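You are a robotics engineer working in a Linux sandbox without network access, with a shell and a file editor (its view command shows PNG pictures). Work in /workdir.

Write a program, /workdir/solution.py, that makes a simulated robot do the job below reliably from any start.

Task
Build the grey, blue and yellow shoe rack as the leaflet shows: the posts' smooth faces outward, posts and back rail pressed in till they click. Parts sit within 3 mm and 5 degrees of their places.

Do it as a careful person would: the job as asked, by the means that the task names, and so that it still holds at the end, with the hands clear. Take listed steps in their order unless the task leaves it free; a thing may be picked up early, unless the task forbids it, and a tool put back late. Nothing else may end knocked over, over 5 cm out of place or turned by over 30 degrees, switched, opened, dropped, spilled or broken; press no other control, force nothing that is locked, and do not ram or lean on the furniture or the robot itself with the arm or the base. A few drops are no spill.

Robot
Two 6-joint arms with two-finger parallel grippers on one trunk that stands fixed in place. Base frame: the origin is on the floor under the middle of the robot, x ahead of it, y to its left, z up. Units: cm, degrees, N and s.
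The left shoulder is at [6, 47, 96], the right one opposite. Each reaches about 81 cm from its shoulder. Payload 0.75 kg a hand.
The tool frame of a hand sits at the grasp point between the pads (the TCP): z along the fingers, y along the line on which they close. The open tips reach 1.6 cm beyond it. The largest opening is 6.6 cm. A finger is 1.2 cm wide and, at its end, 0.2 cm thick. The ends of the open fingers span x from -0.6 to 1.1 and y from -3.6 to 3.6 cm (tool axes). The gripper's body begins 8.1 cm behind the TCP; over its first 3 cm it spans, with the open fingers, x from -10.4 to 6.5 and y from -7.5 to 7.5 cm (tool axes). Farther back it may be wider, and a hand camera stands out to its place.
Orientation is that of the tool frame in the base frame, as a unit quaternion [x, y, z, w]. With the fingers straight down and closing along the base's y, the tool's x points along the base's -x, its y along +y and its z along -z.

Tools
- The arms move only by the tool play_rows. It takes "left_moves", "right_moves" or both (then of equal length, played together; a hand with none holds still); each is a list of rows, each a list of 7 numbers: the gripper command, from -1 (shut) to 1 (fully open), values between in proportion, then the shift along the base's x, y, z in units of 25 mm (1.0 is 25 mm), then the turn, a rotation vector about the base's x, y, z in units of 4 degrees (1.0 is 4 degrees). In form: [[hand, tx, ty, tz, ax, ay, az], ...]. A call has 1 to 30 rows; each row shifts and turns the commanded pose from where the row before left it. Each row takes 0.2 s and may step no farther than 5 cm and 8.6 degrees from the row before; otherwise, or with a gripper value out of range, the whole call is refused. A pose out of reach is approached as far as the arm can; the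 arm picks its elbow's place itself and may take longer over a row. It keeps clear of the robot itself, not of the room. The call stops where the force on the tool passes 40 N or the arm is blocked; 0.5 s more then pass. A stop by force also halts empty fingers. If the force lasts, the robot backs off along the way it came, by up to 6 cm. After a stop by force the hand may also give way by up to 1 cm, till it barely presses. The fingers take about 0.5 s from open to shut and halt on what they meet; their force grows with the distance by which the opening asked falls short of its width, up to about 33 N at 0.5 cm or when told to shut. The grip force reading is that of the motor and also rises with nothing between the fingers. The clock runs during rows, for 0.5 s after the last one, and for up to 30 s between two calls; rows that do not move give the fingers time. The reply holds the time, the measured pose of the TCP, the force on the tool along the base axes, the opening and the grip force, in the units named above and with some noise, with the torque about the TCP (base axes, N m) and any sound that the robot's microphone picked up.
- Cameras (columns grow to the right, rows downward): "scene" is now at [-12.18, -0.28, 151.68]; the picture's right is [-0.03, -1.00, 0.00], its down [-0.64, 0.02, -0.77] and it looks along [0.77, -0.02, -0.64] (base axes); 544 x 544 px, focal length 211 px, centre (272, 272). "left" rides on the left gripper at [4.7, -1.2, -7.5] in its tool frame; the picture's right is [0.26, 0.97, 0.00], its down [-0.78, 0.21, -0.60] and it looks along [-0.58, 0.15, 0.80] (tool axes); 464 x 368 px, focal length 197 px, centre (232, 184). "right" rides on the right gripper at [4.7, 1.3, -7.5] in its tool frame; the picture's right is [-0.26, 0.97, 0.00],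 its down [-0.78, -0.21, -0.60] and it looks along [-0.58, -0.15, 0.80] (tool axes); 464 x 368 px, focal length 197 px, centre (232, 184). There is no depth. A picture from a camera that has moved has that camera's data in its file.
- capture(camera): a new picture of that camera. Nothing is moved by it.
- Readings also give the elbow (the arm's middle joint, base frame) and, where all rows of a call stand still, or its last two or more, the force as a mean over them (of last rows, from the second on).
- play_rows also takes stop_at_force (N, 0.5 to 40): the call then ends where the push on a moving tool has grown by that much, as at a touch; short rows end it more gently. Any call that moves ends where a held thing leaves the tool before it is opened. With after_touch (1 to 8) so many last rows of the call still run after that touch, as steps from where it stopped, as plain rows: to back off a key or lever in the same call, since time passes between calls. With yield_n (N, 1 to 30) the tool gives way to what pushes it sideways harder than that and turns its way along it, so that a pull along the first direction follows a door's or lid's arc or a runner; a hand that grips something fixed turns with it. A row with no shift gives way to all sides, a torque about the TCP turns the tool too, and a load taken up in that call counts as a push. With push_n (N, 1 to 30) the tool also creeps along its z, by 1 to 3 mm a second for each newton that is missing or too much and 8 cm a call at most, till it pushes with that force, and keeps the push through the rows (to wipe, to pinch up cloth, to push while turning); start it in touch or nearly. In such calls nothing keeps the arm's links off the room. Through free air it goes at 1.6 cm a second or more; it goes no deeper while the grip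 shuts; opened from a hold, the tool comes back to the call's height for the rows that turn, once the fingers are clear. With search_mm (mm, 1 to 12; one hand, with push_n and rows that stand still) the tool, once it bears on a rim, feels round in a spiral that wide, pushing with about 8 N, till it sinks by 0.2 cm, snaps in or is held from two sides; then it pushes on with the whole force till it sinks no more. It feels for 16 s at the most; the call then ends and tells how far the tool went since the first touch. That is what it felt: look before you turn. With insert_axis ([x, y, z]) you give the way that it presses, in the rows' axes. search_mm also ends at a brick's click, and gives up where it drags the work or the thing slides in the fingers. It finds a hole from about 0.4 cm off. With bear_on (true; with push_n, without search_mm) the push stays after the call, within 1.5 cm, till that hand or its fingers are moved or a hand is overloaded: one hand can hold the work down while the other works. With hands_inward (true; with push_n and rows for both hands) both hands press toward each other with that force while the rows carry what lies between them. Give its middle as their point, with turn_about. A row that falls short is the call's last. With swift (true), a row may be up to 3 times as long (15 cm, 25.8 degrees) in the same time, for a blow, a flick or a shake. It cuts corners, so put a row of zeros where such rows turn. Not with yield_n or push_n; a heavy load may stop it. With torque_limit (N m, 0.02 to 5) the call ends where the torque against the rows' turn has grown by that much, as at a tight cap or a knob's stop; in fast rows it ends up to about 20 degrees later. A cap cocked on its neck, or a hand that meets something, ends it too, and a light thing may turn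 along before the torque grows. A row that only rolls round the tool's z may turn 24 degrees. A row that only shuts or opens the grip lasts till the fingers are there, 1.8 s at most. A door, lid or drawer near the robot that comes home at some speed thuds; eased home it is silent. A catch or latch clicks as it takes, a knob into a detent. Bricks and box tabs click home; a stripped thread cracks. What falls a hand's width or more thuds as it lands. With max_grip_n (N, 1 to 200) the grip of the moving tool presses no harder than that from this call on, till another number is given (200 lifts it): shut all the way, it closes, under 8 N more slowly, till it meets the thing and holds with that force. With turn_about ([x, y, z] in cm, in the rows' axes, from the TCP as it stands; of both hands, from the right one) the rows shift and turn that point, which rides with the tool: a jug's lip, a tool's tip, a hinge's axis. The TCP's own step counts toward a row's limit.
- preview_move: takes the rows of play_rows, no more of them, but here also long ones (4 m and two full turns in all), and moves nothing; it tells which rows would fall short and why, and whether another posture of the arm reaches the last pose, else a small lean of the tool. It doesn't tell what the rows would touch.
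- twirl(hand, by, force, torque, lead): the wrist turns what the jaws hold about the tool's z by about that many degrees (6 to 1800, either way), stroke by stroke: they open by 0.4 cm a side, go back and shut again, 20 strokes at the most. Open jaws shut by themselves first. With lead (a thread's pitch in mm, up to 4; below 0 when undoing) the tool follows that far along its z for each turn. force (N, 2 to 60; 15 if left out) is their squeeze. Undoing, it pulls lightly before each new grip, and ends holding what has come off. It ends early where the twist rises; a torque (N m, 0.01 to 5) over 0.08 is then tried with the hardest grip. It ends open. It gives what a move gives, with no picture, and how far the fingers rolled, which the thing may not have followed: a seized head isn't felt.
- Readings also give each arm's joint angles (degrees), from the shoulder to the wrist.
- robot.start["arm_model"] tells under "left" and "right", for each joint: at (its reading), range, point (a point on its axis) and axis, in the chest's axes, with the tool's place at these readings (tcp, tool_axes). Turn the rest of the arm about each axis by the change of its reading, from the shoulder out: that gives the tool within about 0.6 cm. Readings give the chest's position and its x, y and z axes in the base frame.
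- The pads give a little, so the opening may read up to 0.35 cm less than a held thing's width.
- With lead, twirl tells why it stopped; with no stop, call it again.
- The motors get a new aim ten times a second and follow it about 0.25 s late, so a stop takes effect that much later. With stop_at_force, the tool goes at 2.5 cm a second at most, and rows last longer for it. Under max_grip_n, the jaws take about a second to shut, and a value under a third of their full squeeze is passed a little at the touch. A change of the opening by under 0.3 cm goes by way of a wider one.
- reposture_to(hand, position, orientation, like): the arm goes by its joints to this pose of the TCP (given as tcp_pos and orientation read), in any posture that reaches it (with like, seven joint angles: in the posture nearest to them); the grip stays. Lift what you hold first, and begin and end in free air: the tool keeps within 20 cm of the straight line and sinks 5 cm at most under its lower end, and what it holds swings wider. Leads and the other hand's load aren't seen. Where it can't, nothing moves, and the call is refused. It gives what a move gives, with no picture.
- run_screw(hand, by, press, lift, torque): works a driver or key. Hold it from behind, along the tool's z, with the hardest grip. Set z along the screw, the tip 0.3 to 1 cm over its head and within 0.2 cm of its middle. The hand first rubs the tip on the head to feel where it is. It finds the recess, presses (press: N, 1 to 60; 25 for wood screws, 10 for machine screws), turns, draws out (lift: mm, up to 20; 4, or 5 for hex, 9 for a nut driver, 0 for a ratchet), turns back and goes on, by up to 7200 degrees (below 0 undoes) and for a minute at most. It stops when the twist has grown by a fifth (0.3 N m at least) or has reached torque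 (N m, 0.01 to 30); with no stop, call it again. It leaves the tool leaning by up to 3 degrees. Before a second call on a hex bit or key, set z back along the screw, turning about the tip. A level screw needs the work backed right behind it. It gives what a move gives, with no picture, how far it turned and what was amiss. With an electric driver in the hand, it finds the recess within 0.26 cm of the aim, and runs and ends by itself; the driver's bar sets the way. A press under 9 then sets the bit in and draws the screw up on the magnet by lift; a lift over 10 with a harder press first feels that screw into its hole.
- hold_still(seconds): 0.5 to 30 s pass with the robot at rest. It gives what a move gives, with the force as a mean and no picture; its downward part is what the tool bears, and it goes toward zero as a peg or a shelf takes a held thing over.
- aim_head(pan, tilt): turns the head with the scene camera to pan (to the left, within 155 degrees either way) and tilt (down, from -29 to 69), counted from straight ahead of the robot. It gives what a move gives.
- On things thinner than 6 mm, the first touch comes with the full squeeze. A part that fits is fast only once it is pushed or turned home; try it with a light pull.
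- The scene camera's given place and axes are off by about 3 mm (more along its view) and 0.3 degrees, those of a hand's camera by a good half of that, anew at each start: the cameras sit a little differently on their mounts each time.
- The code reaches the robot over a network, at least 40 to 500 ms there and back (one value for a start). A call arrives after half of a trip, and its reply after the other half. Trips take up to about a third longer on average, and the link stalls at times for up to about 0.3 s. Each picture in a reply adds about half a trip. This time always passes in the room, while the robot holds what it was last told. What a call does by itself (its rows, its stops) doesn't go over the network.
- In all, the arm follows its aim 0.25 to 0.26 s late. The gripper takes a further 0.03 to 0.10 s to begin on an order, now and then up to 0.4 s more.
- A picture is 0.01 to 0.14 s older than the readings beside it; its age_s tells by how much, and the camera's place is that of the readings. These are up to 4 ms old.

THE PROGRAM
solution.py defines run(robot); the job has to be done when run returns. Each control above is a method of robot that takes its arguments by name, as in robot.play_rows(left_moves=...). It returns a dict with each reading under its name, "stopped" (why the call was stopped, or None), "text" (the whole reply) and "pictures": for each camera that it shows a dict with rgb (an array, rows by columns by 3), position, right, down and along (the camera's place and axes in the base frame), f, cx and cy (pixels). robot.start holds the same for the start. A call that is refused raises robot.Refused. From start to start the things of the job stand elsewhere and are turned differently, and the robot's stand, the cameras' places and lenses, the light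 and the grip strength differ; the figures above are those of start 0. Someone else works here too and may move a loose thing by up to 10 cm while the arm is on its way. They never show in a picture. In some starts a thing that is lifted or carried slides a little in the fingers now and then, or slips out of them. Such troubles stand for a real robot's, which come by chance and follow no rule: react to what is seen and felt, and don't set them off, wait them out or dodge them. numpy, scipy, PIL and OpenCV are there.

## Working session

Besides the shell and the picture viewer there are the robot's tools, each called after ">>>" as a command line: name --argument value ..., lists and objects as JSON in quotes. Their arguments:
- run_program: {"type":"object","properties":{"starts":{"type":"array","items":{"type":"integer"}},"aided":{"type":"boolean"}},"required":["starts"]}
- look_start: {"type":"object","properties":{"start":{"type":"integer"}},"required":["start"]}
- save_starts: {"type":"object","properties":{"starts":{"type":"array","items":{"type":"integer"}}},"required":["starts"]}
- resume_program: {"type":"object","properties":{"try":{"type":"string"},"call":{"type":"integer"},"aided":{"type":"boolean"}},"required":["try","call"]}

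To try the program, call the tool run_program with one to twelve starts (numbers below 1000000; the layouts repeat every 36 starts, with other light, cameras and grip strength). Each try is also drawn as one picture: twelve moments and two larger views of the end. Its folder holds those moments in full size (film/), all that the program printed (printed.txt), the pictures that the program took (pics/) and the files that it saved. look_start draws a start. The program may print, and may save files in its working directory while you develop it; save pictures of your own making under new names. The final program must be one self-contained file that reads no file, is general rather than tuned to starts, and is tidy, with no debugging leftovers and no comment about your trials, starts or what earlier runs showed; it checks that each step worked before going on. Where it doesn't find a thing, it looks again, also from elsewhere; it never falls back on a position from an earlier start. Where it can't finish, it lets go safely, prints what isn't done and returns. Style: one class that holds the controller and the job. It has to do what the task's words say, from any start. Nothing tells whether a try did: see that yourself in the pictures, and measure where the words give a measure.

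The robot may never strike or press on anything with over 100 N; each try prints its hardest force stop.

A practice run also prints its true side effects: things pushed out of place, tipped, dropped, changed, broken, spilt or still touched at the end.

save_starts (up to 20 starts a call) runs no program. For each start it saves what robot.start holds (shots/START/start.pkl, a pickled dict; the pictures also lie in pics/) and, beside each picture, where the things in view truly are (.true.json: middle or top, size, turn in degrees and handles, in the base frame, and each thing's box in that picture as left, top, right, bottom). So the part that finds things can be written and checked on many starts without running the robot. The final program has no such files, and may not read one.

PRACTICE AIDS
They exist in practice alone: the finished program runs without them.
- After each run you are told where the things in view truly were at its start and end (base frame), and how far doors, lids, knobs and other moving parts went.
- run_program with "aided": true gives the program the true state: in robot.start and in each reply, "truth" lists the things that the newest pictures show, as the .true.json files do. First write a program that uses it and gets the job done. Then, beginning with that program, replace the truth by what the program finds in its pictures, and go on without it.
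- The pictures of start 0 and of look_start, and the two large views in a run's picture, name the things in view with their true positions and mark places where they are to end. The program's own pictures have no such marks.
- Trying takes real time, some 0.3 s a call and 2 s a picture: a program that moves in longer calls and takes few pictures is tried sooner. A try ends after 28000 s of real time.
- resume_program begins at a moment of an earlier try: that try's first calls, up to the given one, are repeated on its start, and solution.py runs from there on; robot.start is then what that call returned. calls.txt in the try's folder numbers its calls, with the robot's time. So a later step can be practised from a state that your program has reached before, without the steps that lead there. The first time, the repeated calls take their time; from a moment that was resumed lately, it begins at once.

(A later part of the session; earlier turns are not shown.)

```bash
cd /workdir && cat src/j_find.py src/k_base.py | head -c 29500
```

```text
    # ------------------------------------------------------------ finding loose parts

    def top_shelf(self):
        return max((thing for thing in self.rack() if thing.kind == 'shelf'), key=lambda shelf: self.pose(shelf)[2, 3])

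    def evidence(self, view, colour):
        """Per pixel, how much speaks for (to 1) or against (to -1) an unknown part of that colour."""
        kit = np.maximum.reduce([view.colours[name] for name in ('grey', 'blue', 'yellow')])
        value = 1.3 * view.colours[colour] + 0.7 * kit - 1
        (alike, unlike), shelf = np.zeros((2, *value.shape), np.uint8), self.top_shelf()
        for thing in self.things.values():
            if thing.known:
                (alike if thing.colour == colour else unlike)[silhouette(view, thing.shape, self.pose(thing)) > 0] = 1
        value[cv2.dilate(alike, np.ones((5, 5))) > 0] = 0
        # Against its own colour, on the table or on a shelf, a part shows only by its shading.
        shade = cv2.GaussianBlur(view.image[..., 1], (0, 0), 1) + 0.02
        odd = lambda level: 1.6 * cv2.dilate(ramp(np.abs(shade / level - 1), 0.04, 0.09),
                                             np.ones((3, 3))) * view.colours[colour] - 0.6
        if colour == 'grey':
            level = cv2.medianBlur((240 * cv2.dilate(shade, np.ones((9, 9)))).astype(np.uint8), 41) / np.float32(240)
            bare = (cv2.dilate(alike, np.ones((5, 5))) == 0) & (cv2.erode(unlike, np.ones((3, 3))) == 0)
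            value[bare] = np.minimum(value, odd(np.maximum(level - 0.04, shade)))[bare]
            value = np.minimum(value, 1 - cv2.dilate(view.colours['blue'], np.ones((5, 5))))
        if colour == shelf.colour:
            top = silhouette(view, mesh([block(-11.6, 11.6, -11.8, 11.8, -0.1, 0)]), self.pose(shelf))
            for thing in self.things.values():
                if thing.known and thing.colour == colour and thing is not shelf:
                    top &= 1 - cv2.dilate(silhouette(view, thing.shape, self.pose(thing)), np.ones((5, 5)))
            top = cv2.erode(top, np.ones((3, 3))) * view.free > 0
            if top.any():
                value[top] = odd(np.median(shade[top]))[top]
        return cv2.dilate(value, np.ones((2, 2) if view.eye.parent is None else (3, 3))) * view.free

    def unexplained(self, views, thing, shunned):
        """Lines above the table along which something of a thing's colour lies that isn't known, the surest first."""
        self.renew(views)
        height = max(17, int(self.pose(self.top_shelf())[2, 3] - TABLE) + 6)
        grid = np.mgrid[-27:42, -84:48, 0:height].transpose(1, 2, 3, 0)
        points, volume = apply(self.board.T, grid.reshape(-1, 3)), np.full(grid.shape[:3], -0.5)
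        values = []
        for view in views:
            X = apply(inv(view.T), points)
            uv = pixels(view, X).reshape(len(grid), -1, 2)
            values.append((lookup(self.evidence(view, thing.colour),
                                  uv) * inside(view, uv, 1)).reshape(-1) * (X[:, 2] > 5))
        some = np.flatnonzero((sum(np.maximum(value, 0) for value in values) > 0.8) & (points[:, 0] > 22))
        if len(some):
            some = some[clearance(points[some, None], 0,
                                  joined([self.keep_out(), *shunned, *self.solids(SIDES).values()]), 1) > -0.4]
        some = some[np.argsort(-sum(value[some] for value in values))[:4000]]
        if not len(some):
            return []
        values = np.array([value[some] * in_sight(view, points[some]) for view, value in zip(views, values)])
        volume.flat[some] = np.maximum((values + np.minimum(values, 0)).sum(0) / (np.abs(values).sum(0) + 1), -0.5)
        volume, lines = gaussian_filter(volume, 0.5), []
        for slopes in ((0, 12), (30, 50), (72, 85)):
            middle, way, score = best_line(volume, KINDS[thing.kind].length, slopes, self.rng)
            across = unit(np.cross(way, np.cross(EZ + 0.01 * EX, way)))
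            lines.append((score, self.board.T @ frame(grid[0, 0, 0] + middle,
                                                      np.column_stack([across, np.cross(way, across), way]))))
        lines.sort(key=lambda line: -line[0])
        self.log('lines', *['%.2f' % line[0] for line in lines])
        return [spine for score, spine in lines if score > max(0.25, 0.7 * lines[0][0])]

    def clearest(self, views, thing, T, count):
        """The views that show most of a thing at a pose."""
        points = apply(T, thing.shape.V[::7])
        merits = [in_sight(view, points, [thing.name]).mean() ** 2 / max(norm(view.T[:3, 3] - points.mean(0)), 22)
                  for view in views]
        return [views[k] for k in np.argsort(merits)[::-1][:count]]

    def turned_fits(self, views, thing, spines, flips=(0, 180), rolls=range(0, 360, 45)):
        """Fits of a long part that lies along the z axis of a spine, flipped and rolled by these angles. Best first."""
        back, fits = inv(KINDS[thing.kind].spine), []
        views = self.clearest(views, thing, spines[0] @ back, 4)
        along = lambda T, cov: np.kron(np.eye(2), T[:3, :3]) @ cov @ np.kron(np.eye(2), T[:3, :3].T)
        for spine in spines:
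            poses = [spine @ frame(rotation=rot((flip, 0, 0)) @ rot((0, 0, roll))) @ back for flip in flips
                     for roll in rolls]
            fits += [self.fit(views[:3], thing, T, along(spine, spread((1.0, 0.7, 1.0), (5, 6, 14)))) for T in poses]
        for count, size in ((8, 0.5), (6, 0.25)):
            fits = sorted(fits, key=lambda fit: -fit.support)[:count]
            fits = [self.fit(views, thing, fit.T,
                             along(fit.T @ inv(back), spread(size, (7 * size, 7 * size, 20 * size)))) for fit in fits]
        for fit in fits:
            ribs, weight = sum(ribs_agree(s.view, thing, s.T) for s in fit.sights) if thing.kind != 'rail' else (0, 0)
            fit.merit = fit.support + 0.1 * ribs / max(weight, 0.3) - 0.5 * (1 - ramp(fit.painted, 0.1, 0.5))
        distinct = []
        for fit in sorted(fits, key=lambda fit: -fit.merit):
            if all(norm(gap(fit.T, better.T)[1]) > 25 for better in distinct):
                distinct.append(fit)
        return distinct

    def view_near(self, spot, near):
        """A picture of a spot by an empty hand, the nearer one if it can."""
        for hand in sorted(SIDES, key=lambda hand: norm(shoulder(hand) - spot)):
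            if not self.arms[hand].held:
                try:
                    if abs(spot[1] - self.arms[other(hand)].T[1, 3]) < 30:
                        self.park(other(hand))
                    return [self.view_of(hand, spot, near)]
                except Trouble:
                    continue
        return []

    def find_shelf(self, shelf, views):
        """Find a loose shelf: near where it was, in its holder, or flat on the posts or the table."""
        last = self.pose(shelf)
        views += self.view_near(self.centre(shelf), 34) + self.view_near(self.centre(shelf), 34)
        poses = [last, self.board.T @ HOLDERS[shelf.name],
                 frame((0, 0, POST + THICK + 1)) @ self.pose(self.top_shelf())]
        with suppress(Trouble):
            middle = biggest_patch(views[0], shelf.colour, TABLE + 4, (20, -80), (85, 80))
            poses += [upright(*middle, yaw) @ frame(rotation=rot((flip, 0, 0))) for yaw in range(0, 360, 30)
                      for flip in (0, 180)]
        self.renew(views)
        for size in (2.5, 1, 0.4):
            fits = sorted((self.fit(views, shelf, T, spread(size, 4 * size)) for T in poses),
                          key=lambda fit: -fit.support)
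            poses = [fit.T for fit in fits[:4]]
        if fits[0].support < 0.55:
            raise Trouble(f'the {shelf.name} is not to be found')
        self.rest(shelf, fits[0].T, spread(0.3, 1.5))

    def find(self, thing, views):
        """Find a loose post or rail by its colour, and fit it to close pictures. Adds the pictures to the views."""
        last, shunned, tried = self.centre(thing), [], []
        grid = [apply(self.board.T, (x, y, 2)) for x in (-12, 4, 20) for y in (-54, -34, -16, 4, 26)]
        spots = [last, last] + sorted(grid, key=lambda spot: norm(spot - last))
        while spots and len(tried) < 10:
            spines = self.unexplained(views, thing, shunned) if len(views) > 1 else []
            if not spines:
                self.log('nothing', thing.name)
                views += self.view_near(spots.pop(0), 26)
                continue
            spot = spines[0][:3, 3]
            before = sum(norm(spot - earlier) < 5 for earlier in tried)
            tried.append(spot)
            views += self.view_near(spot, 20) + self.view_near(spot, 20)
            spines = [spine for spine in self.unexplained(views, thing, shunned) if norm(spine[:3, 3] - spot) < 9]
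            if not spines:
                self.log('vanished', thing.name, spot)
                continue
            best, *rivals = self.turned_fits(views, thing, spines)
            self.log('found', thing.name, apply(inv(self.board.T), spot), *['%.2f/%.2f/%.1f' % (f.support, f.merit, f.painted) for f in [best, *rivals[:2]]])
            if min(best.support, best.merit) > 0.66 - 0.04 * before and all(best.merit - fit.merit > 0.07
                                                                            - 0.035 * before for fit in rivals):
                self.rest(thing, best.T, spread(0.25, 2.5))
                return
            if before >= 2:
                shunned.append(boxes((-3, 3, -3, 3, -8, 8), spines[0]))
        raise Trouble(f'the {thing.name} is not to be found')

    # ------------------------------------------------------------ placing the grey shelf

    def base_course(self):
        """Poses by way of which the grey shelf gets to where both arms can build on it; none if it is there already."""
        now, on_board = self.pose(self.base), self.board.T
        home = on_board @ upright(-4, np.clip(-on_board[1, 3], -3, 3), THICK, 90)
        turn, course = gap(now, home)[1], [now]
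        if norm(turn) > 11:
            # Only midway between the holders do its corners pass them.
            pivot = apply(on_board, (-4 - np.clip(on_board[0, 3] - 49, 0, 4), 0.3, THICK))
            centred = frame(pivot, now[:3, :3])
            course += [centred] * int(np.any(np.abs(pivot - now[:3, 3]) > (2.5, 1.3, 1)))
            course += [moved(centred, turn=turn * k) for k in np.linspace(0, 1, int(norm(turn) / 15) + 2)[1:]]
        return course[1:] + [home] * int(norm(gap(course[-1], home)[0]) > 2)

    def in_the_way(self):
        """The loose parts that the grey shelf would meet on its course, or that the rack would later make hard to get at."""
        poses = [self.pose(self.base), *self.base_course()]
        slabs = [carried(between(A, B, k), self.base.solid) for A, B in zip(poses, poses[1:]) for k in (0, 0.3, 0.7, 1)]
        found = []
        for thing in self.loose_parts():
            if norm(gap(inv(self.board.T) @ self.pose(thing), HOLDERS[thing.name])[0]) > 1.5:
                spheres = beads(carried(self.pose(thing), thing.solid))
                room = lambda solid: clearance(spheres[None, :, :3], spheres[:, 3], solid, 6)[0]
                if self.holder(thing) or slabs and room(joined(slabs)) < 1.2 or thing.colour != 'grey' and room(carried(poses[-1], self.base.solid)) < 5:
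                    found.append(thing)
        return sorted(found, key=lambda thing: not self.holder(thing))

    def set_aside(self, thing):
        """Lay a loose part down on the bare table beyond the board's right end, where it is easy to take again."""
        count, spine, spheres = 1500, KINDS[thing.kind].spine[:3, :3], beads(thing.solid, 0.55)
        faces = spin(2, 180 * self.rng.integers(2, size=count) + (90 if thing.kind == 'rail' else 0))
        resting = spin(2, self.rng.uniform(0, 360, count)) @ rot((0, 90, 0)) @ faces
        # It may be let go a little askew, and settles by itself.
        askew = self.rng.normal(size=(count, 2))
        spots = apply(self.board.T, self.rng.uniform((-8, -74, 0), (16, -52, 0), (count, 3)))
        resting, poses = (frame(spots, R @ spine.T) @ frame(-thing.middle)
                          for R in (resting, resting @ spin(2, 20 * askew[:, 0]) @ spin(0, 8 * askew[:, 1])))
        for T in (resting, poses):
            T[:, 2, 3] += TABLE - apply(T, thing.shape.V)[..., 2].min(1)
        others = joined(self.solids([thing.name, *SIDES]).values())
        free = np.flatnonzero(clearance(apply(poses, spheres[:, :3]), spheres[:, 3], others, 5) > 4.5)
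        hand = self.fetch(thing, [[frame(1.5 * EZ) @ T] for T in resting[free[:16]]])
        tools, riders = poses[free] @ inv(thing.T), self.riders(hand)
        rise = TABLE - (apply(tools, riders[:, :3])[..., 2] - riders[:, 3]).min(1)
        tools[:, 2, 3] += np.clip(rise, 0, 1.5)
        cost = self.tool_costs(hand, thing, [frame(0.5 * EZ), frame(4 * EZ)], tools,
                               np.full(len(free), grips_of(thing.kind).width[thing.grip]))
        cost += norm(askew[free]) + rise
        cost = {k: cost[k] + self.pick_costs(hand, thing, 0, resting[free[k]])[0].min() for k in np.argsort(cost)[:20]}
        k = min(cost, key=cost.get)
        if not np.isfinite(cost[k]):
            raise Trouble(f'there is no spot for the {thing.name}')
        self.travel(hand, frame(4 * EZ) @ tools[k])
        self.slide(hand, frame(0.3 * EZ) @ tools[k], 0.5, stop_at_force=10)
        self.rest(thing, resting[free[k]], spread(0.5, 6))
        self.let_go(hand)
        self.confirm(hand, thing)

    def fingertips(self, hand, count=400, lean=45):
        """Random ways to hold the shut hand, tips down, with the lowest point at the origin; and the hand's spheres in each."""
        R = Rotation.from_rotvec(self.rng.uniform(-lean, lean, (count, 3)) * (1, 1, 0),
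                                 degrees=True).as_matrix() @ np.diag([-1.0, 1, -1])
        R, spheres = R @ spin(2, self.rng.uniform(0, 360, count)), hand_spheres(hand, 0.0)
        points, radii = apply(frame(rotation=R), spheres[:, :3]), spheres[:, 3]
        lowest = (points[..., 2] - radii).argmin(1)
        tips = points[np.arange(count), lowest] - np.outer(radii[lowest], EZ)
        points = points - tips[:, None]
        keep = (points[..., 2] - radii)[:, spheres[:, 2] < -3].min(1) > 1.8
        return frame(-tips, R)[keep], points[keep], radii

    def drag(self, thing, points, shifts, force=4):
        """Press the shut fingertips on one of some points on top of a resting thing, and draw it along by the first shift that can be made."""
        T = self.pose(thing)
        for count, lean, give, shift in [(*effort, shift) for effort in ((400, 45, 0), (4000, 70, 0.5))
                                         for shift in shifts]:
            way, choices = [frame(step) @ T for step in (3 * EZ, 0.4 * EZ, shift + 0.4 * EZ, shift + 3 * EZ)], []
            for hand in (hand for hand in SIDES if not self.arms[hand].held):
                tools = (frame(np.array(points)[:, None]) @ self.fingertips(hand, count, lean)[0]).reshape(-1, 4, 4)
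                cost = self.tool_costs(hand, thing, way, inv(T) @ tools, np.full(len(tools), -OPENING),
                                       give) + 3 * (1 + tools[:, 2, 2])
                cost += 0.15 * norm(np.cross(backed(tools, -1.6)[:, :3, 3] - self.centre(thing), unit(shift)))
                choices.append((cost.min(), hand, inv(T) @ tools[cost.argmin()]))
            cost, hand, tool = min(choices, key=lambda choice: choice[0])
            if np.isfinite(cost):
                break
        else:
            raise Trouble(f'the {thing.name} lies where no hand can move it')
        self.log('drag', hand, thing.name, shift, (T @ tool)[:3, 2])
        self.park(other(hand))
        self.shape_hand(hand, 0)
        self.travel(hand, frame(3 * EZ) @ T @ tool)
        self.confirm(hand, thing)
        self.slide(hand, frame(0.3 * EZ) @ self.pose(thing) @ tool, 0.7, stop_at_force=12)
        self.push(hand, self.arms[hand].T, force, 1)
        start = self.arms[hand].T
        self.push(hand, moved(start, shift), force, 0.6)
        self.rest(thing, moved(self.pose(thing), gap(start, self.arms[hand].T)[0] * (0.85, 0.85, 0)),
                  spread(0.03, 0.03))
        self.lift(hand, 6)
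        self.unsettle(thing, 3)
        self.confirm(hand, thing)
        self.log('dragged', *gap(T, self.pose(thing)))

    def coax(self, thing):
        """Drag a part that can't be gripped where it lies toward where it can."""
        T, spheres = self.pose(thing), beads(thing.solid, 0.38)
        points, solid = apply(T, spheres[:, :3]), self.obstacles([thing.name, *SIDES])
        room = lambda shift: clearance((points + shift + 0.4 * EZ)[None], spheres[:, 3], solid)[0]
        shifts = [length * rot((0, 0, angle)) @ EX for length in (4, 8, 12) for angle in range(0, 360, 30)]
        shifts = [shift
                  for shift in shifts if all(room(k * shift) > min(room(0), 0.2) - 0.15 for k in (0.2, 0.4, 0.7, 1))]
        costs = [min(self.pick_costs(hand, thing, 1, frame(shift) @ T)[0].min() for hand in SIDES) + norm(shift) / 6
                 for shift in shifts]
        tops = [points[np.argmax(points[:, 2] - 3 * norm((points - spot)[:, :2]))] + 0.38 * EZ
                for spot in apply(T @ KINDS[thing.kind].spine, np.outer((-5, -2.5, 0, 2.5, 5), EZ))]
        self.drag(thing, tops, [shifts[k] for k in np.argsort(costs) if np.isfinite(costs[k])])

    def bearings(self, poses, edge, offsets):
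        """For each hand, tool poses by which the shut fingertips come to bear on opposite edges of the grey shelf, go with it
        through the poses and leave it; None if the arms can't."""
        options = {}
        for hand, k, along in zip(SIDES, (edge, edge + 2), offsets):
            side, (tools, points, radii) = upright(0, 0, 0, 90 * k), self.fingertips(hand)
            above = np.maximum(points[..., 2] + 0.55 - THICK, 0)
            out = np.where(above < radii, np.sqrt(np.abs(radii ** 2 - above ** 2)) - points[..., 0], -np.inf).max(1)
            tools = side @ frame(np.outer((DEEP if k % 2 else WIDE) + out - 0.45, EX)
                                 + (0, along, 0.55 - THICK)) @ tools
            beside = lambda pose, rise: pose @ frame(1.5 * side[:3, 0] + rise * EZ)
            way = [beside(poses[0], 4), beside(poses[0], 0), *poses, beside(poses[-1], 0), beside(poses[-1], 4)]
            cost = self.tool_costs(hand, self.base, way, tools,
                                   np.full(len(tools), -OPENING)) + 3 * (1 + tools[:, 2, 2])
            options[hand] = [np.array(way) @ tools[i] for i in np.argsort(cost)[:8] if np.isfinite(cost[i])]
            if not options[hand]:
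                return None
        for i, k in sorted(np.ndindex(len(options['left']), len(options['right'])), key=sum):
            left, right = options['left'][i], options['right'][k]
            if all(room_for('left', joints_for('left', A[None]), hand_spheres('left', 0.0),
                            whole_arm('right', B, 0.0))[0] > 2 for A, B in zip(left, right)):
                return {'left': left, 'right': right}
        return None

    def turn_base(self, ends):
        """Turn the grey shelf between the fingertips of both hands, to the first of the poses that they can get it to."""
        now = self.pose(self.base)
        for end in ends:
            shift, turn = gap(now, end)
            poses = [moved(now, shift * min(3 * k, 1), turn * k) for k in np.linspace(0, 1, 7)]
            offsets = np.sign(turn[2]) * np.array([(6.5, 6.5), (3.5, 3.5), (9, 9), (0, 9), (9, 0)])
            ways = next(filter(None, (self.bearings(poses, edge, pair) for pair in offsets for edge in range(4))), None)
            if ways:
                break
        else:
            raise Trouble('the grey shelf cannot be taken between the hands')
        self.log('shove', shift, turn[2], {hand: (way[2][:3, 3], way[2][:3, 2]) for hand, way in ways.items()})
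        self.park('right')
        for hand, way in ways.items():
            self.shape_hand(hand, 0)
            self.travel(hand, way[0])
        for hand in ways:
            self.confirm(hand, self.base)
        if norm(gap(now, self.pose(self.base))[0]) > 1.5:
            return
        ways = {hand: self.pose(self.base) @ inv(now) @ way for hand, way in ways.items()}
        for hand, way in ways.items():
            self.settle(hand, way[0], tries=1)
            self.slide(hand, way[1], 1, stop_at_force=12)
            self.settle(hand, way[1], 0.2, 1)
        counts, rows = [3] + [int(norm(turn) / 18) + 1] * 6 + [2, 3], {}
        for hand, way in ways.items():
            path = [between(A, B, (k + 1) / count) for A, B, count in zip(way[1:], way[2:], counts)
                    for k in range(count)]
            rows[hand] = self.rows_along(hand, joints_for(hand, np.array(path)))
        longest = max(map(len, rows.values()))
        stopped = self.play({hand: some + some[-1:] * (longest - len(some)) for hand, some in rows.items()})
        self.rest(self.base, between(now, end, 0.5 if stopped else 1),
                  spread((1.2, 1.2, 0.03), (0.03, 0.03, 15 if stopped else 6)))
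        self.confirm('scene', self.base)
        self.unsettle(self.base, 1)
        self.confirm('left', self.base)
        self.log('shoved', *gap(end, self.pose(self.base)), stopped)

    def place_base(self):
        """Clear the way for the grey shelf, and slide and turn it to where the rack can be built."""
        for thing in self.in_the_way():
            if self.holder(thing) or self.can_pick(thing, 3, self.pose(thing)):
                self.set_aside(thing)
        for _ in range(14):
            now, course = self.pose(self.base), self.base_course()
            if not course:
                self.base.fitted = True
                return
            shift, turn = gap(now, course[0])
            if norm(turn) < 1 or len(course) == 1 and norm(shift) > 2:
                self.drag(self.base, [now[:3, 3] + k * unit(shift) * (1, 1, 0) for k in (0, 4)],
                          [k * shift * (1, 1, 0) for k in (1, 0.5)])
            else:
                self.turn_base([pose for pose in course[4::-1] if norm(gap(course[0], pose)[0]) < 0.1])
        raise Trouble('the grey shelf does not get to its place')

    # ------------------------------------------------------------ the job as a whole

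    def inspect(self, part):
        """Find out how a part sits in the fingers: it may have slid, swung between the pads, or rolled."""
        arm = part.parent
        rolls = range(0, 360, 45) if abs(arm.width - part.width) > 0.5 else (-30, 0, 30)
        part.known, part.width = True, arm.width
        views = [self.view_of(other(arm.name), self.centre(part), 23)
                 for _ in range(3)] + [self.anchor(self.snap(arm.name))]
        poses = [moved(self.pose(part), turn=swing * arm.T[:3, 1], about=arm.T[:3, 3]) for swing in range(-60, 61, 15)]
        if part.kind == 'shelf':
            best = max((self.fit(views, part, T, spread(1.5, 6)) for T in poses), key=lambda fit: fit.support)
        else:
            best = self.turned_fits(views, part, [T @ KINDS[part.kind].spine for T in [self.pose(part), *poses]],
                                    (0,), rolls)[0]
        self.log('inspect', best.support, *gap(self.pose(part), best.T))
        if best.support > 0.5:
            self.hold_at(part, inv(arm.T) @ best.T)

    def recover(self):
        """After a mishap get the hands clear, and find again whatever was lost."""
        for hand, arm in self.arms.items():
            if room_for(hand, arm.q[None], self.riders(hand),
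                        self.obstacles([hand, arm.held and arm.held.name]))[0] < 1.5:
                if arm.held:
                    self.lift(hand, 3)
                else:
                    self.let_go(hand)
        for hand, arm in self.arms.items():
            if not arm.held:
                self.park(hand)
        self.unsettle(self.base, 1)
        self.unsettle(self.board, 1)
        if not self.base.known:
            self.find_base(self.snap('scene'))
        for thing in self.things.values():
            if not thing.known and self.holder(thing):
                self.inspect(thing)
            elif not thing.known:
                self.unseen = TABLE + 12
                try:
                    (self.find_shelf if thing.kind == 'shelf' else self.find)(thing, [self.anchor(self.snap('scene'))])
                finally:
                    self.unseen = TABLE

    def persist(self, step, done, recover=True):
        """Take a step till it is done, recovering from what goes wrong on the way."""
        mishaps, shaken = 0, False
        while shaken or not done():
            try:
                if shaken:
                    self.recover()
                    shaken = False
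                else:
                    step()
            except (Trouble, self.robot.Refused) as trouble:
                self.log('TROUBLE', trouble)
                mishaps, shaken = mishaps + 1, recover
                if mishaps >= 10:
                    raise Trouble(str(trouble)) from trouble

    def build(self):
        """Build the rack in the leaflet's order."""
        self.persist(self.place_base, lambda: self.base.fitted)
        below = self.base
        for colour, above in (('grey', 'blue shelf'), ('blue', 'yellow shelf')):
            for kind, site in (('corner post', corner_site), ('side post', side_site)):
                posts = [self.things[f'{colour} {kind} {k}'] for k in (1, 2)]
                self.persist(lambda: self.mount(posts, [site(1), site(-1)], below),
                             lambda: all(post.fitted for post in posts))
            shelf = self.things[above]
            self.persist(lambda: self.lay_shelf(shelf, below), lambda: shelf.fitted)
            below = shelf
        rail = self.things['yellow rail']
        self.persist(lambda: self.mount([rail], [frame((0, DEEP, 0))], below), lambda: rail.fitted)

    def review(self):
        """Look at the finished rack from both sides. Gives the parts that aren't seen to be in their places."""
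        parts = self.rack()
        points, seen = np.array([self.centre(part) for part in parts]), set()
        for hand in SIDES:
            self.park(hand)
        for near, hand in product((34, 48), SIDES):
            self.travel(hand, self.viewpoint(hand, points, [], near,
                                             0.7 * unit(points.mean(0) - self.arms[hand].T[:3, 3]), steep=0.25))
            seen |= {s.body for s, *_ in self.look(hand, *parts) if s.count >= 15 and s.support >= 0.5}
        return [part.name for part in parts if part not in seen]

    def stand_clear(self):
        """Put down whatever is still held, and take the hands away."""
        for hand, arm in self.arms.items():
            for step in (lambda: arm.held and arm.held.kind != 'shelf' and self.set_aside(arm.held),
                         lambda: arm.held and self.lower(hand), lambda: self.park(hand)):
                with suppress(Trouble, self.robot.Refused):
                    step()

    def lower(self, hand):
        """Lower what a hand holds onto whatever is below it, and let go."""
        arm = self.arms[hand]
        part, spheres, solid = arm.held, self.riders(hand), self.obstacles([hand, arm.held.name])
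        drops = np.arange(0, 60, 0.5)
        room = room_for(hand, joints_for(hand, frame(np.outer(-drops, EZ)) @ arm.T), spheres, solid)
        self.slide(hand, moved(arm.T, -drops[np.argmax(room < 0.1)] * EZ), stop_at_force=10)
        self.attach(part, self.board)
        self.let_go(hand)

    def work(self):
        """Do the job, or as much of it as can be done."""
        try:
            self.persist(self.survey, lambda: self.unseen == TABLE, recover=False)
            self.build()
        except Trouble as trouble:
            left = [thing.name for thing in self.things.values() if not thing.fitted and thing is not self.board]
            print(f'Not finished, since {trouble}. Not in place: {", ".join(left)}.')
            self.stand_clear()
            return
        with suppress(Trouble, self.robot.Refused):
            unsure = self.review()
            print(f'The rack is built, but these are not seen in place: {", ".join(unsure)}.' if unsure
                  else 'The rack is built.')
```

```bash
cd /workdir && cat src/j_find.py src/k_base.py | tail -c +29400; cat dev/tail.py dev/x12.py; cat dev/dry2.sh dev/ed.py
```

```text
# ================================================================ development aids
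import pickle, time, os, traceback
np.set_printoptions(precision=2, suppress=True, linewidth=170)
cv2.setNumThreads(1)
import sys, types
sys.modules['recmod'] = types.ModuleType('recmod'); sys.modules['recmod'].Rec = Rec; Rec.__module__ = 'recmod'
CENTRE = {'corner post': (-2.0, 0, 6.49), 'rail': (0, -1.85, 1.53), 'side post': (-0.38, 0, 6.49), 'shelf': (0, 0, -0.85)}
DOWN = np.diag([-1., 1, -1])


class Recorder:
    cap = 950
    def __init__(s, robot):
        s.robot, s.start, s.calls, s.Refused = robot, robot.start, [], robot.Refused
        s.truth = {}; s.alltruth = []; s.note(robot.start)
    def note(s, r):
        if r.get('truth'):
            s.truth = r['truth']
            for t in s.truth:
                if 'centre' in t and not any(t['name'] == u['name'] and norm(np.subtract(t['centre'], u['centre'])) < .3 for u in s.alltruth): s.alltruth.append(t)
    def __getattr__(s, name):
        def call(**k):
            if len(s.calls) >= s.cap: raise KeyError('too many calls')
            r = getattr(s.robot, name)(**k); s.note(r)
            s.calls.append((name, k, {a: ({c: {x: y for x, y in p.items() if x != 'rgb'} for c, p in b.items()} if a == 'pictures' else b) for a, b in r.items()}))
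            return r
        return call


def extra(reply):
    return ' | '.join(l for l in reply['text'].split('\n') if not l.startswith(('left_', 'right_', 'chest', 'head pan', 'time_s', 'left joints', 'right joints')))


def draw(v, items, sc=1, gam=0.8):
    im = (255 * (v.rgb[:, :, ::-1] / 255.) ** gam).astype(np.uint8)
    im[v.free < 0.5] //= 2
    im = cv2.resize(im, None, fx=sc, fy=sc, interpolation=cv2.INTER_CUBIC)
    for body, T, col in items:
        s = outline(v, body, T, 3 / sc); X, uv, n, _ = placed(v, T, s, np.zeros(3))
        p = np.round((uv[s.kind != 1] + 0.5) * sc - 0.5).astype(int); im[p[:, 1], p[:, 0]] = col
    return im


class Dev(ShoeRackJob):
    pics = deep = True
    def __init__(s, robot):
        s.seen = []; s.t0 = time.process_time(); s.view_items = None
        s.states = {}; s.n0 = 0
        if s.resume:
            s.robot, s.rng = Recorder(robot), np.random.default_rng(1); s.n0 = s.resume[1]
            st = pickle.load(open('/workdir/runs/%s/log.pkl' % s.resume[0], 'rb'))['states']; s.load(st[s.n0] if s.n0 in st else st[-s.n0 - 1][2]); s.reply = robot.start
        else: super().__init__(Recorder(robot))
    resume = None
    def state(s):
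        keep = {k: v for k, v in vars(s).items() if k not in ('robot', 'rng', 'seen', 't0', 'view_items', 'states', 'n0', 'reply', 'log')}
        heavy = [(n, {k: vars(n).pop(k) for k in ('shape', 'solid', 'picture') if k in vars(n)}) for n in s.nodes]
        out = pickle.dumps(keep)
        for n, h in heavy: vars(n).update(h)
        return out
    def load(s, state):
        vars(s).update(pickle.loads(state))
        for t in s.things.values():
            t.shape, t.solid = KINDS[t.kind].shape, KINDS[t.kind].solid
            vars(t).setdefault('blame', 0.0); vars(t).setdefault('misses', 0); vars(t).setdefault('suspect', False); vars(t).setdefault('face', 0.0)
        for a in s.arms.values(): vars(a).setdefault('pressed', False)
    def mark(s, *a):
        s.states[s.n()] = s.state(); s.log('MARK', *a)
    def n(s): return len(s.robot.calls) + s.n0
    def sight(s, view, things, *a, **k):
        out = super().sight(view, things, *a, **k)
        arm = view.eye.parent
        s.seen.append(dict(n=s.n(), cam=view.eye.name.split()[0], T=view.T, post=s.pose(view.eye), mount=view.eye.mount, grey=view.eye.grey,
                           arms={h: (a.q, a.side, a.width, a.held and a.held.name) for h, a in s.arms.items()},
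                           sights=[dict(name=x.body.name, T=x.T, expected=x.expected, pivot=x.pivot, info=x.info, pull=x.pull, support=x.support, count=x.count, holes=x.holes) for x in out]))
        if s.pics:
            items = [(x.body, x.T, (0, 0, 255) if x.support >= .55 else (255, 0, 255)) for x in out]
            s.view_items = items + (s.view_items[1] if s.view_items and s.view_items[0] is view else []); im = draw(view, s.view_items); s.view_items = (view, s.view_items)
            os.makedirs('dbg', exist_ok=True); cv2.imwrite('dbg/%03d.jpg' % s.n(), im, [cv2.IMWRITE_JPEG_QUALITY, 92])
        return out
    def log(s, *a):
        with open('notes.txt', 'a') as f: print('[%d]' % s.n(), *a, file=f)
    def look(s, camera, *things):
        if s.deep: s.states[-s.n() - 1] = (camera, [t.name for t in things], s.state())
        out = super().look(camera, *things)
        s.log('look', camera, *['%s n%d s%.2f %sd%s' % (x.body.name, x.count, x.support, ''.join('(%d %.2f) ' % (y.count, y.support) for y in ys), twist_to(x.expected, x.T, x.pivot).round(1).tolist()) for x, *ys in out])
        s.monitor()
        return out
    def monitor(s):
        tr = [t for t in s.robot.truth if 'centre' in t]; b = [t for t in tr if t['name'] == 'rack parts board']
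        if not b: return
        off = np.r_[s.board.T[:2, 3] - b[0]['centre'][:2], s.board.T[2, 3] - 74.9]; last = vars(Dev).get('last') or {}; Dev.last = last
        mine = [(th, apply(s.pose(th), CENTRE[th.kind]) - off) for th in s.things.values() if th.kind != 'board']
        for t in tr:
            nm = t['name'].replace('back ', '').replace('rack ', ''); c = [(norm(c - t['centre']), th, c) for th, c in mine if th.name.startswith(nm)]
            if not c: continue
            e, th, c = min(c, key=lambda x: x[0])
            if abs(e - last.get(th.name, 0)) > 1.2: last[th.name] = e; s.log('TRUTH', th.name, 'known' if th.known else 'lost', s.holder(th), 'off', (t['centre'] - c).round(1), 'tilt', t.get('tilt'))
    def verdict(s):
        tr = {}
        for name, k, r in s.robot.calls[-12:]:
            for t in r.get('truth') or []:
                if 'centre' in t: tr[t['name'], tuple(np.round(np.array(t['centre']) / 4))] = t
        g = [t for t in tr.values() if t['name'] == 'grey rack shelf']
        if not g: return
        B = upright(*g[0]['centre'], g[0]['yaw']) @ frame((0, 0, THICK / 2)); out = {}
        for th in s.things.values():
            if th.fitted and th is not s.base:
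                z = {'grey': 0, 'blue': 1, 'yellow': 2}[th.colour] * (POST + THICK)
                site = frame() if th.kind == 'shelf' else min([corner_site(1), corner_site(-1), side_site(1), side_site(-1), frame((0, DEEP, 0))], key=lambda T: norm(T[:3, 3] - th.T[:3, 3]))
                c = apply(B @ frame((0, 0, z)) @ site, CENTRE[th.kind]); ts = [t for t in tr.values() if th.name.startswith(t['name'].replace('back ', '').replace('rack ', '')) and norm(c - t['centre']) < 5]
                out[th.name] = (norm(c - ts[-1]['centre']), ts[-1].get('tilt'), abs(wrap(ts[-1]['yaw'] - g[0]['yaw'] - yaw_of(site) + 45 * ('corner' in th.name)))) if ts else (9, 9, 9)
        worst = np.max(list(out.values()), 0); s.log('VERDICT', len(out), worst, 'OK' if len(out) == 11 and np.all(worst < (0.4, 3, 4.5)) else 'BAD %s' % out)
    def play(s, moves, **o):
        try: return super().play(moves, **o)
        finally:
            if extra(s.reply) or s.reply['stopped']: s.log('play', *moves, o, extra(s.reply)[:220])
    def take(s, thing, step):
        g = grips_of(thing.kind); T = s.pose(thing) @ step.tool
        s.log('take', step.hand, thing.name, g.T[step.grip][:3, 3].round(1), g.T[step.grip][:3, 2].round(1), g.width[step.grip], 'at', T[:3, 3].round(), T[:3, 2].round(1))
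        try: super().take(thing, step)
        finally: s.log('  width', s.arms[step.hand].width)
    def mount(s, parts, *a): s.mark('mount', parts[0].name); s.dump(True); super().mount(parts, *a)
    def lay_shelf(s, shelf, *a): s.mark('lay', shelf.name); super().lay_shelf(shelf, *a)
    def place_base(s): s.mark('base'); super().place_base()
    def set_aside(s, t): s.mark('aside', t.name); super().set_aside(t)
    def press_in(s, part, *a): s.mark('press', part.name); super().press_in(part, *a)
    def travel(s, hand, T, *a):
        try: super().travel(hand, T, *a)
        except Trouble as e:
            if 'no way' in str(e):
                arm = s.arms[hand]; sol = s.solids([hand, arm.held and arm.held.name]); sol['keep'] = s.keep_out(); sol['table'] = boxes([(25, 120, -110, 110, 0, s.unseen)]); sol['body'] = boxes([(-40, 22, -62, 62, 0, 84), (-40, -4, -18, 18, 84, 165)])
                for q in (arm.q, joints_for(hand, T)):
                    r = {n: room_for(hand, q[None], s.riders(hand), so)[0] for n, so in sol.items()}; s.log('   noway', links(hand, q).T[:3, 3].round(), q.round(), {n: round(float(v), 1) for n, v in r.items() if v < 2.5})
            raise
    def survey(s): super().survey(); s.errors()
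    def recover(s): s.mark('recover'); super().recover()
    def snap(s, camera):
        v = super().snap(camera)
        if s.pics: os.makedirs('dbg', exist_ok=True); cv2.imwrite('dbg/%03d.png' % s.n(), v.rgb[:, :, ::-1].astype(np.uint8))
        return v
    def dump(s, quiet=False):
        pickle.dump(dict(calls=s.robot.calls, seen=s.seen, states=s.states, n0=s.n0, things={n: s.pose(t) for n, t in s.things.items()}), open('log.pkl', 'wb'))
        quiet or print('cpu %.0f s, %d calls, time %.0f' % (time.process_time() - s.t0, s.n(), s.reply['time_s']))
    def errors(s):
        tr = s.robot.alltruth; b = [t for t in tr if t['name'] == 'rack parts board']
        if not b: return
        off = np.r_[s.board.T[:2, 3] - b[0]['centre'][:2], s.board.T[2, 3] - 74.9]
        for th in s.things.values():
            if th.kind in ('corner post', 'rail') and th.known and norm(th.T[:3, 3] - HOLDERS[th.name][:3, 3]) > .5:
                c = apply(s.pose(th), {'corner post': (-2.0, 0, 6.49), 'rail': (0, -1.85, 1.53)}[th.kind]) - off
                t = min([t for t in tr if t['name'].replace('back ', '') in th.name], key=lambda t: norm(c - t['centre']))
                s.log('ERR', th.name, '%.1f tilt %.0f/%d yaw %.0f/%d' % (norm(c - t['centre']), tilt_of(s.pose(th)), t['tilt'], yaw_of(s.pose(th)), t['yaw']))
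    def keep(s, views, name='views.pkl'):
        out = [dict(rgb=v.rgb.astype(np.uint8), free=v.free > .5, eye=v.eye.name.split()[0], **{k: getattr(v, k) for k in ('T', 'f', 'centre', 'size', 'screens', 'on_board', 'doubt')}) for v in views]
        pickle.dump(dict(views=out, state=s.state(), truth=s.robot.alltruth), open(name, 'wb'))


def run(robot):
    job = Exp(robot)
    try:
        job.go()
    except Exception:
        job.log(traceback.format_exc()[-1500:]); print(traceback.format_exc().split('\n')[-2])
    job.dump()
class Exp(Dev):
    def go(s):
        if s.resume: s.recover()
        s.work(); s.verdict()
#!/bin/bash
cd /workdir; (timeout 500 python3 dev/dry.py "NS=($1,); exec(open('/tmp/d.py').read())" > /tmp/o1 2>&1 &  timeout 500 python3 dev/dry.py "NS=($2,); exec(open('/tmp/d.py').read())" > /tmp/o2 2>&1; wait); cat /tmp/o1 /tmp/o2 | cut -c1-200
def sub(f,a,b):
    f='/workdir/'+f; s=open(f).read(); assert s.count(a)==1,(f,a,s.count(a)); open(f,'w').write(s.replace(a,b))
def between(f,a,b,new):
    f='/workdir/'+f; s=open(f).read(); i=s.index(a); j=s.index(b,i) if b else len(s); open(f,'w').write(s[:i]+new+s[j:])
```

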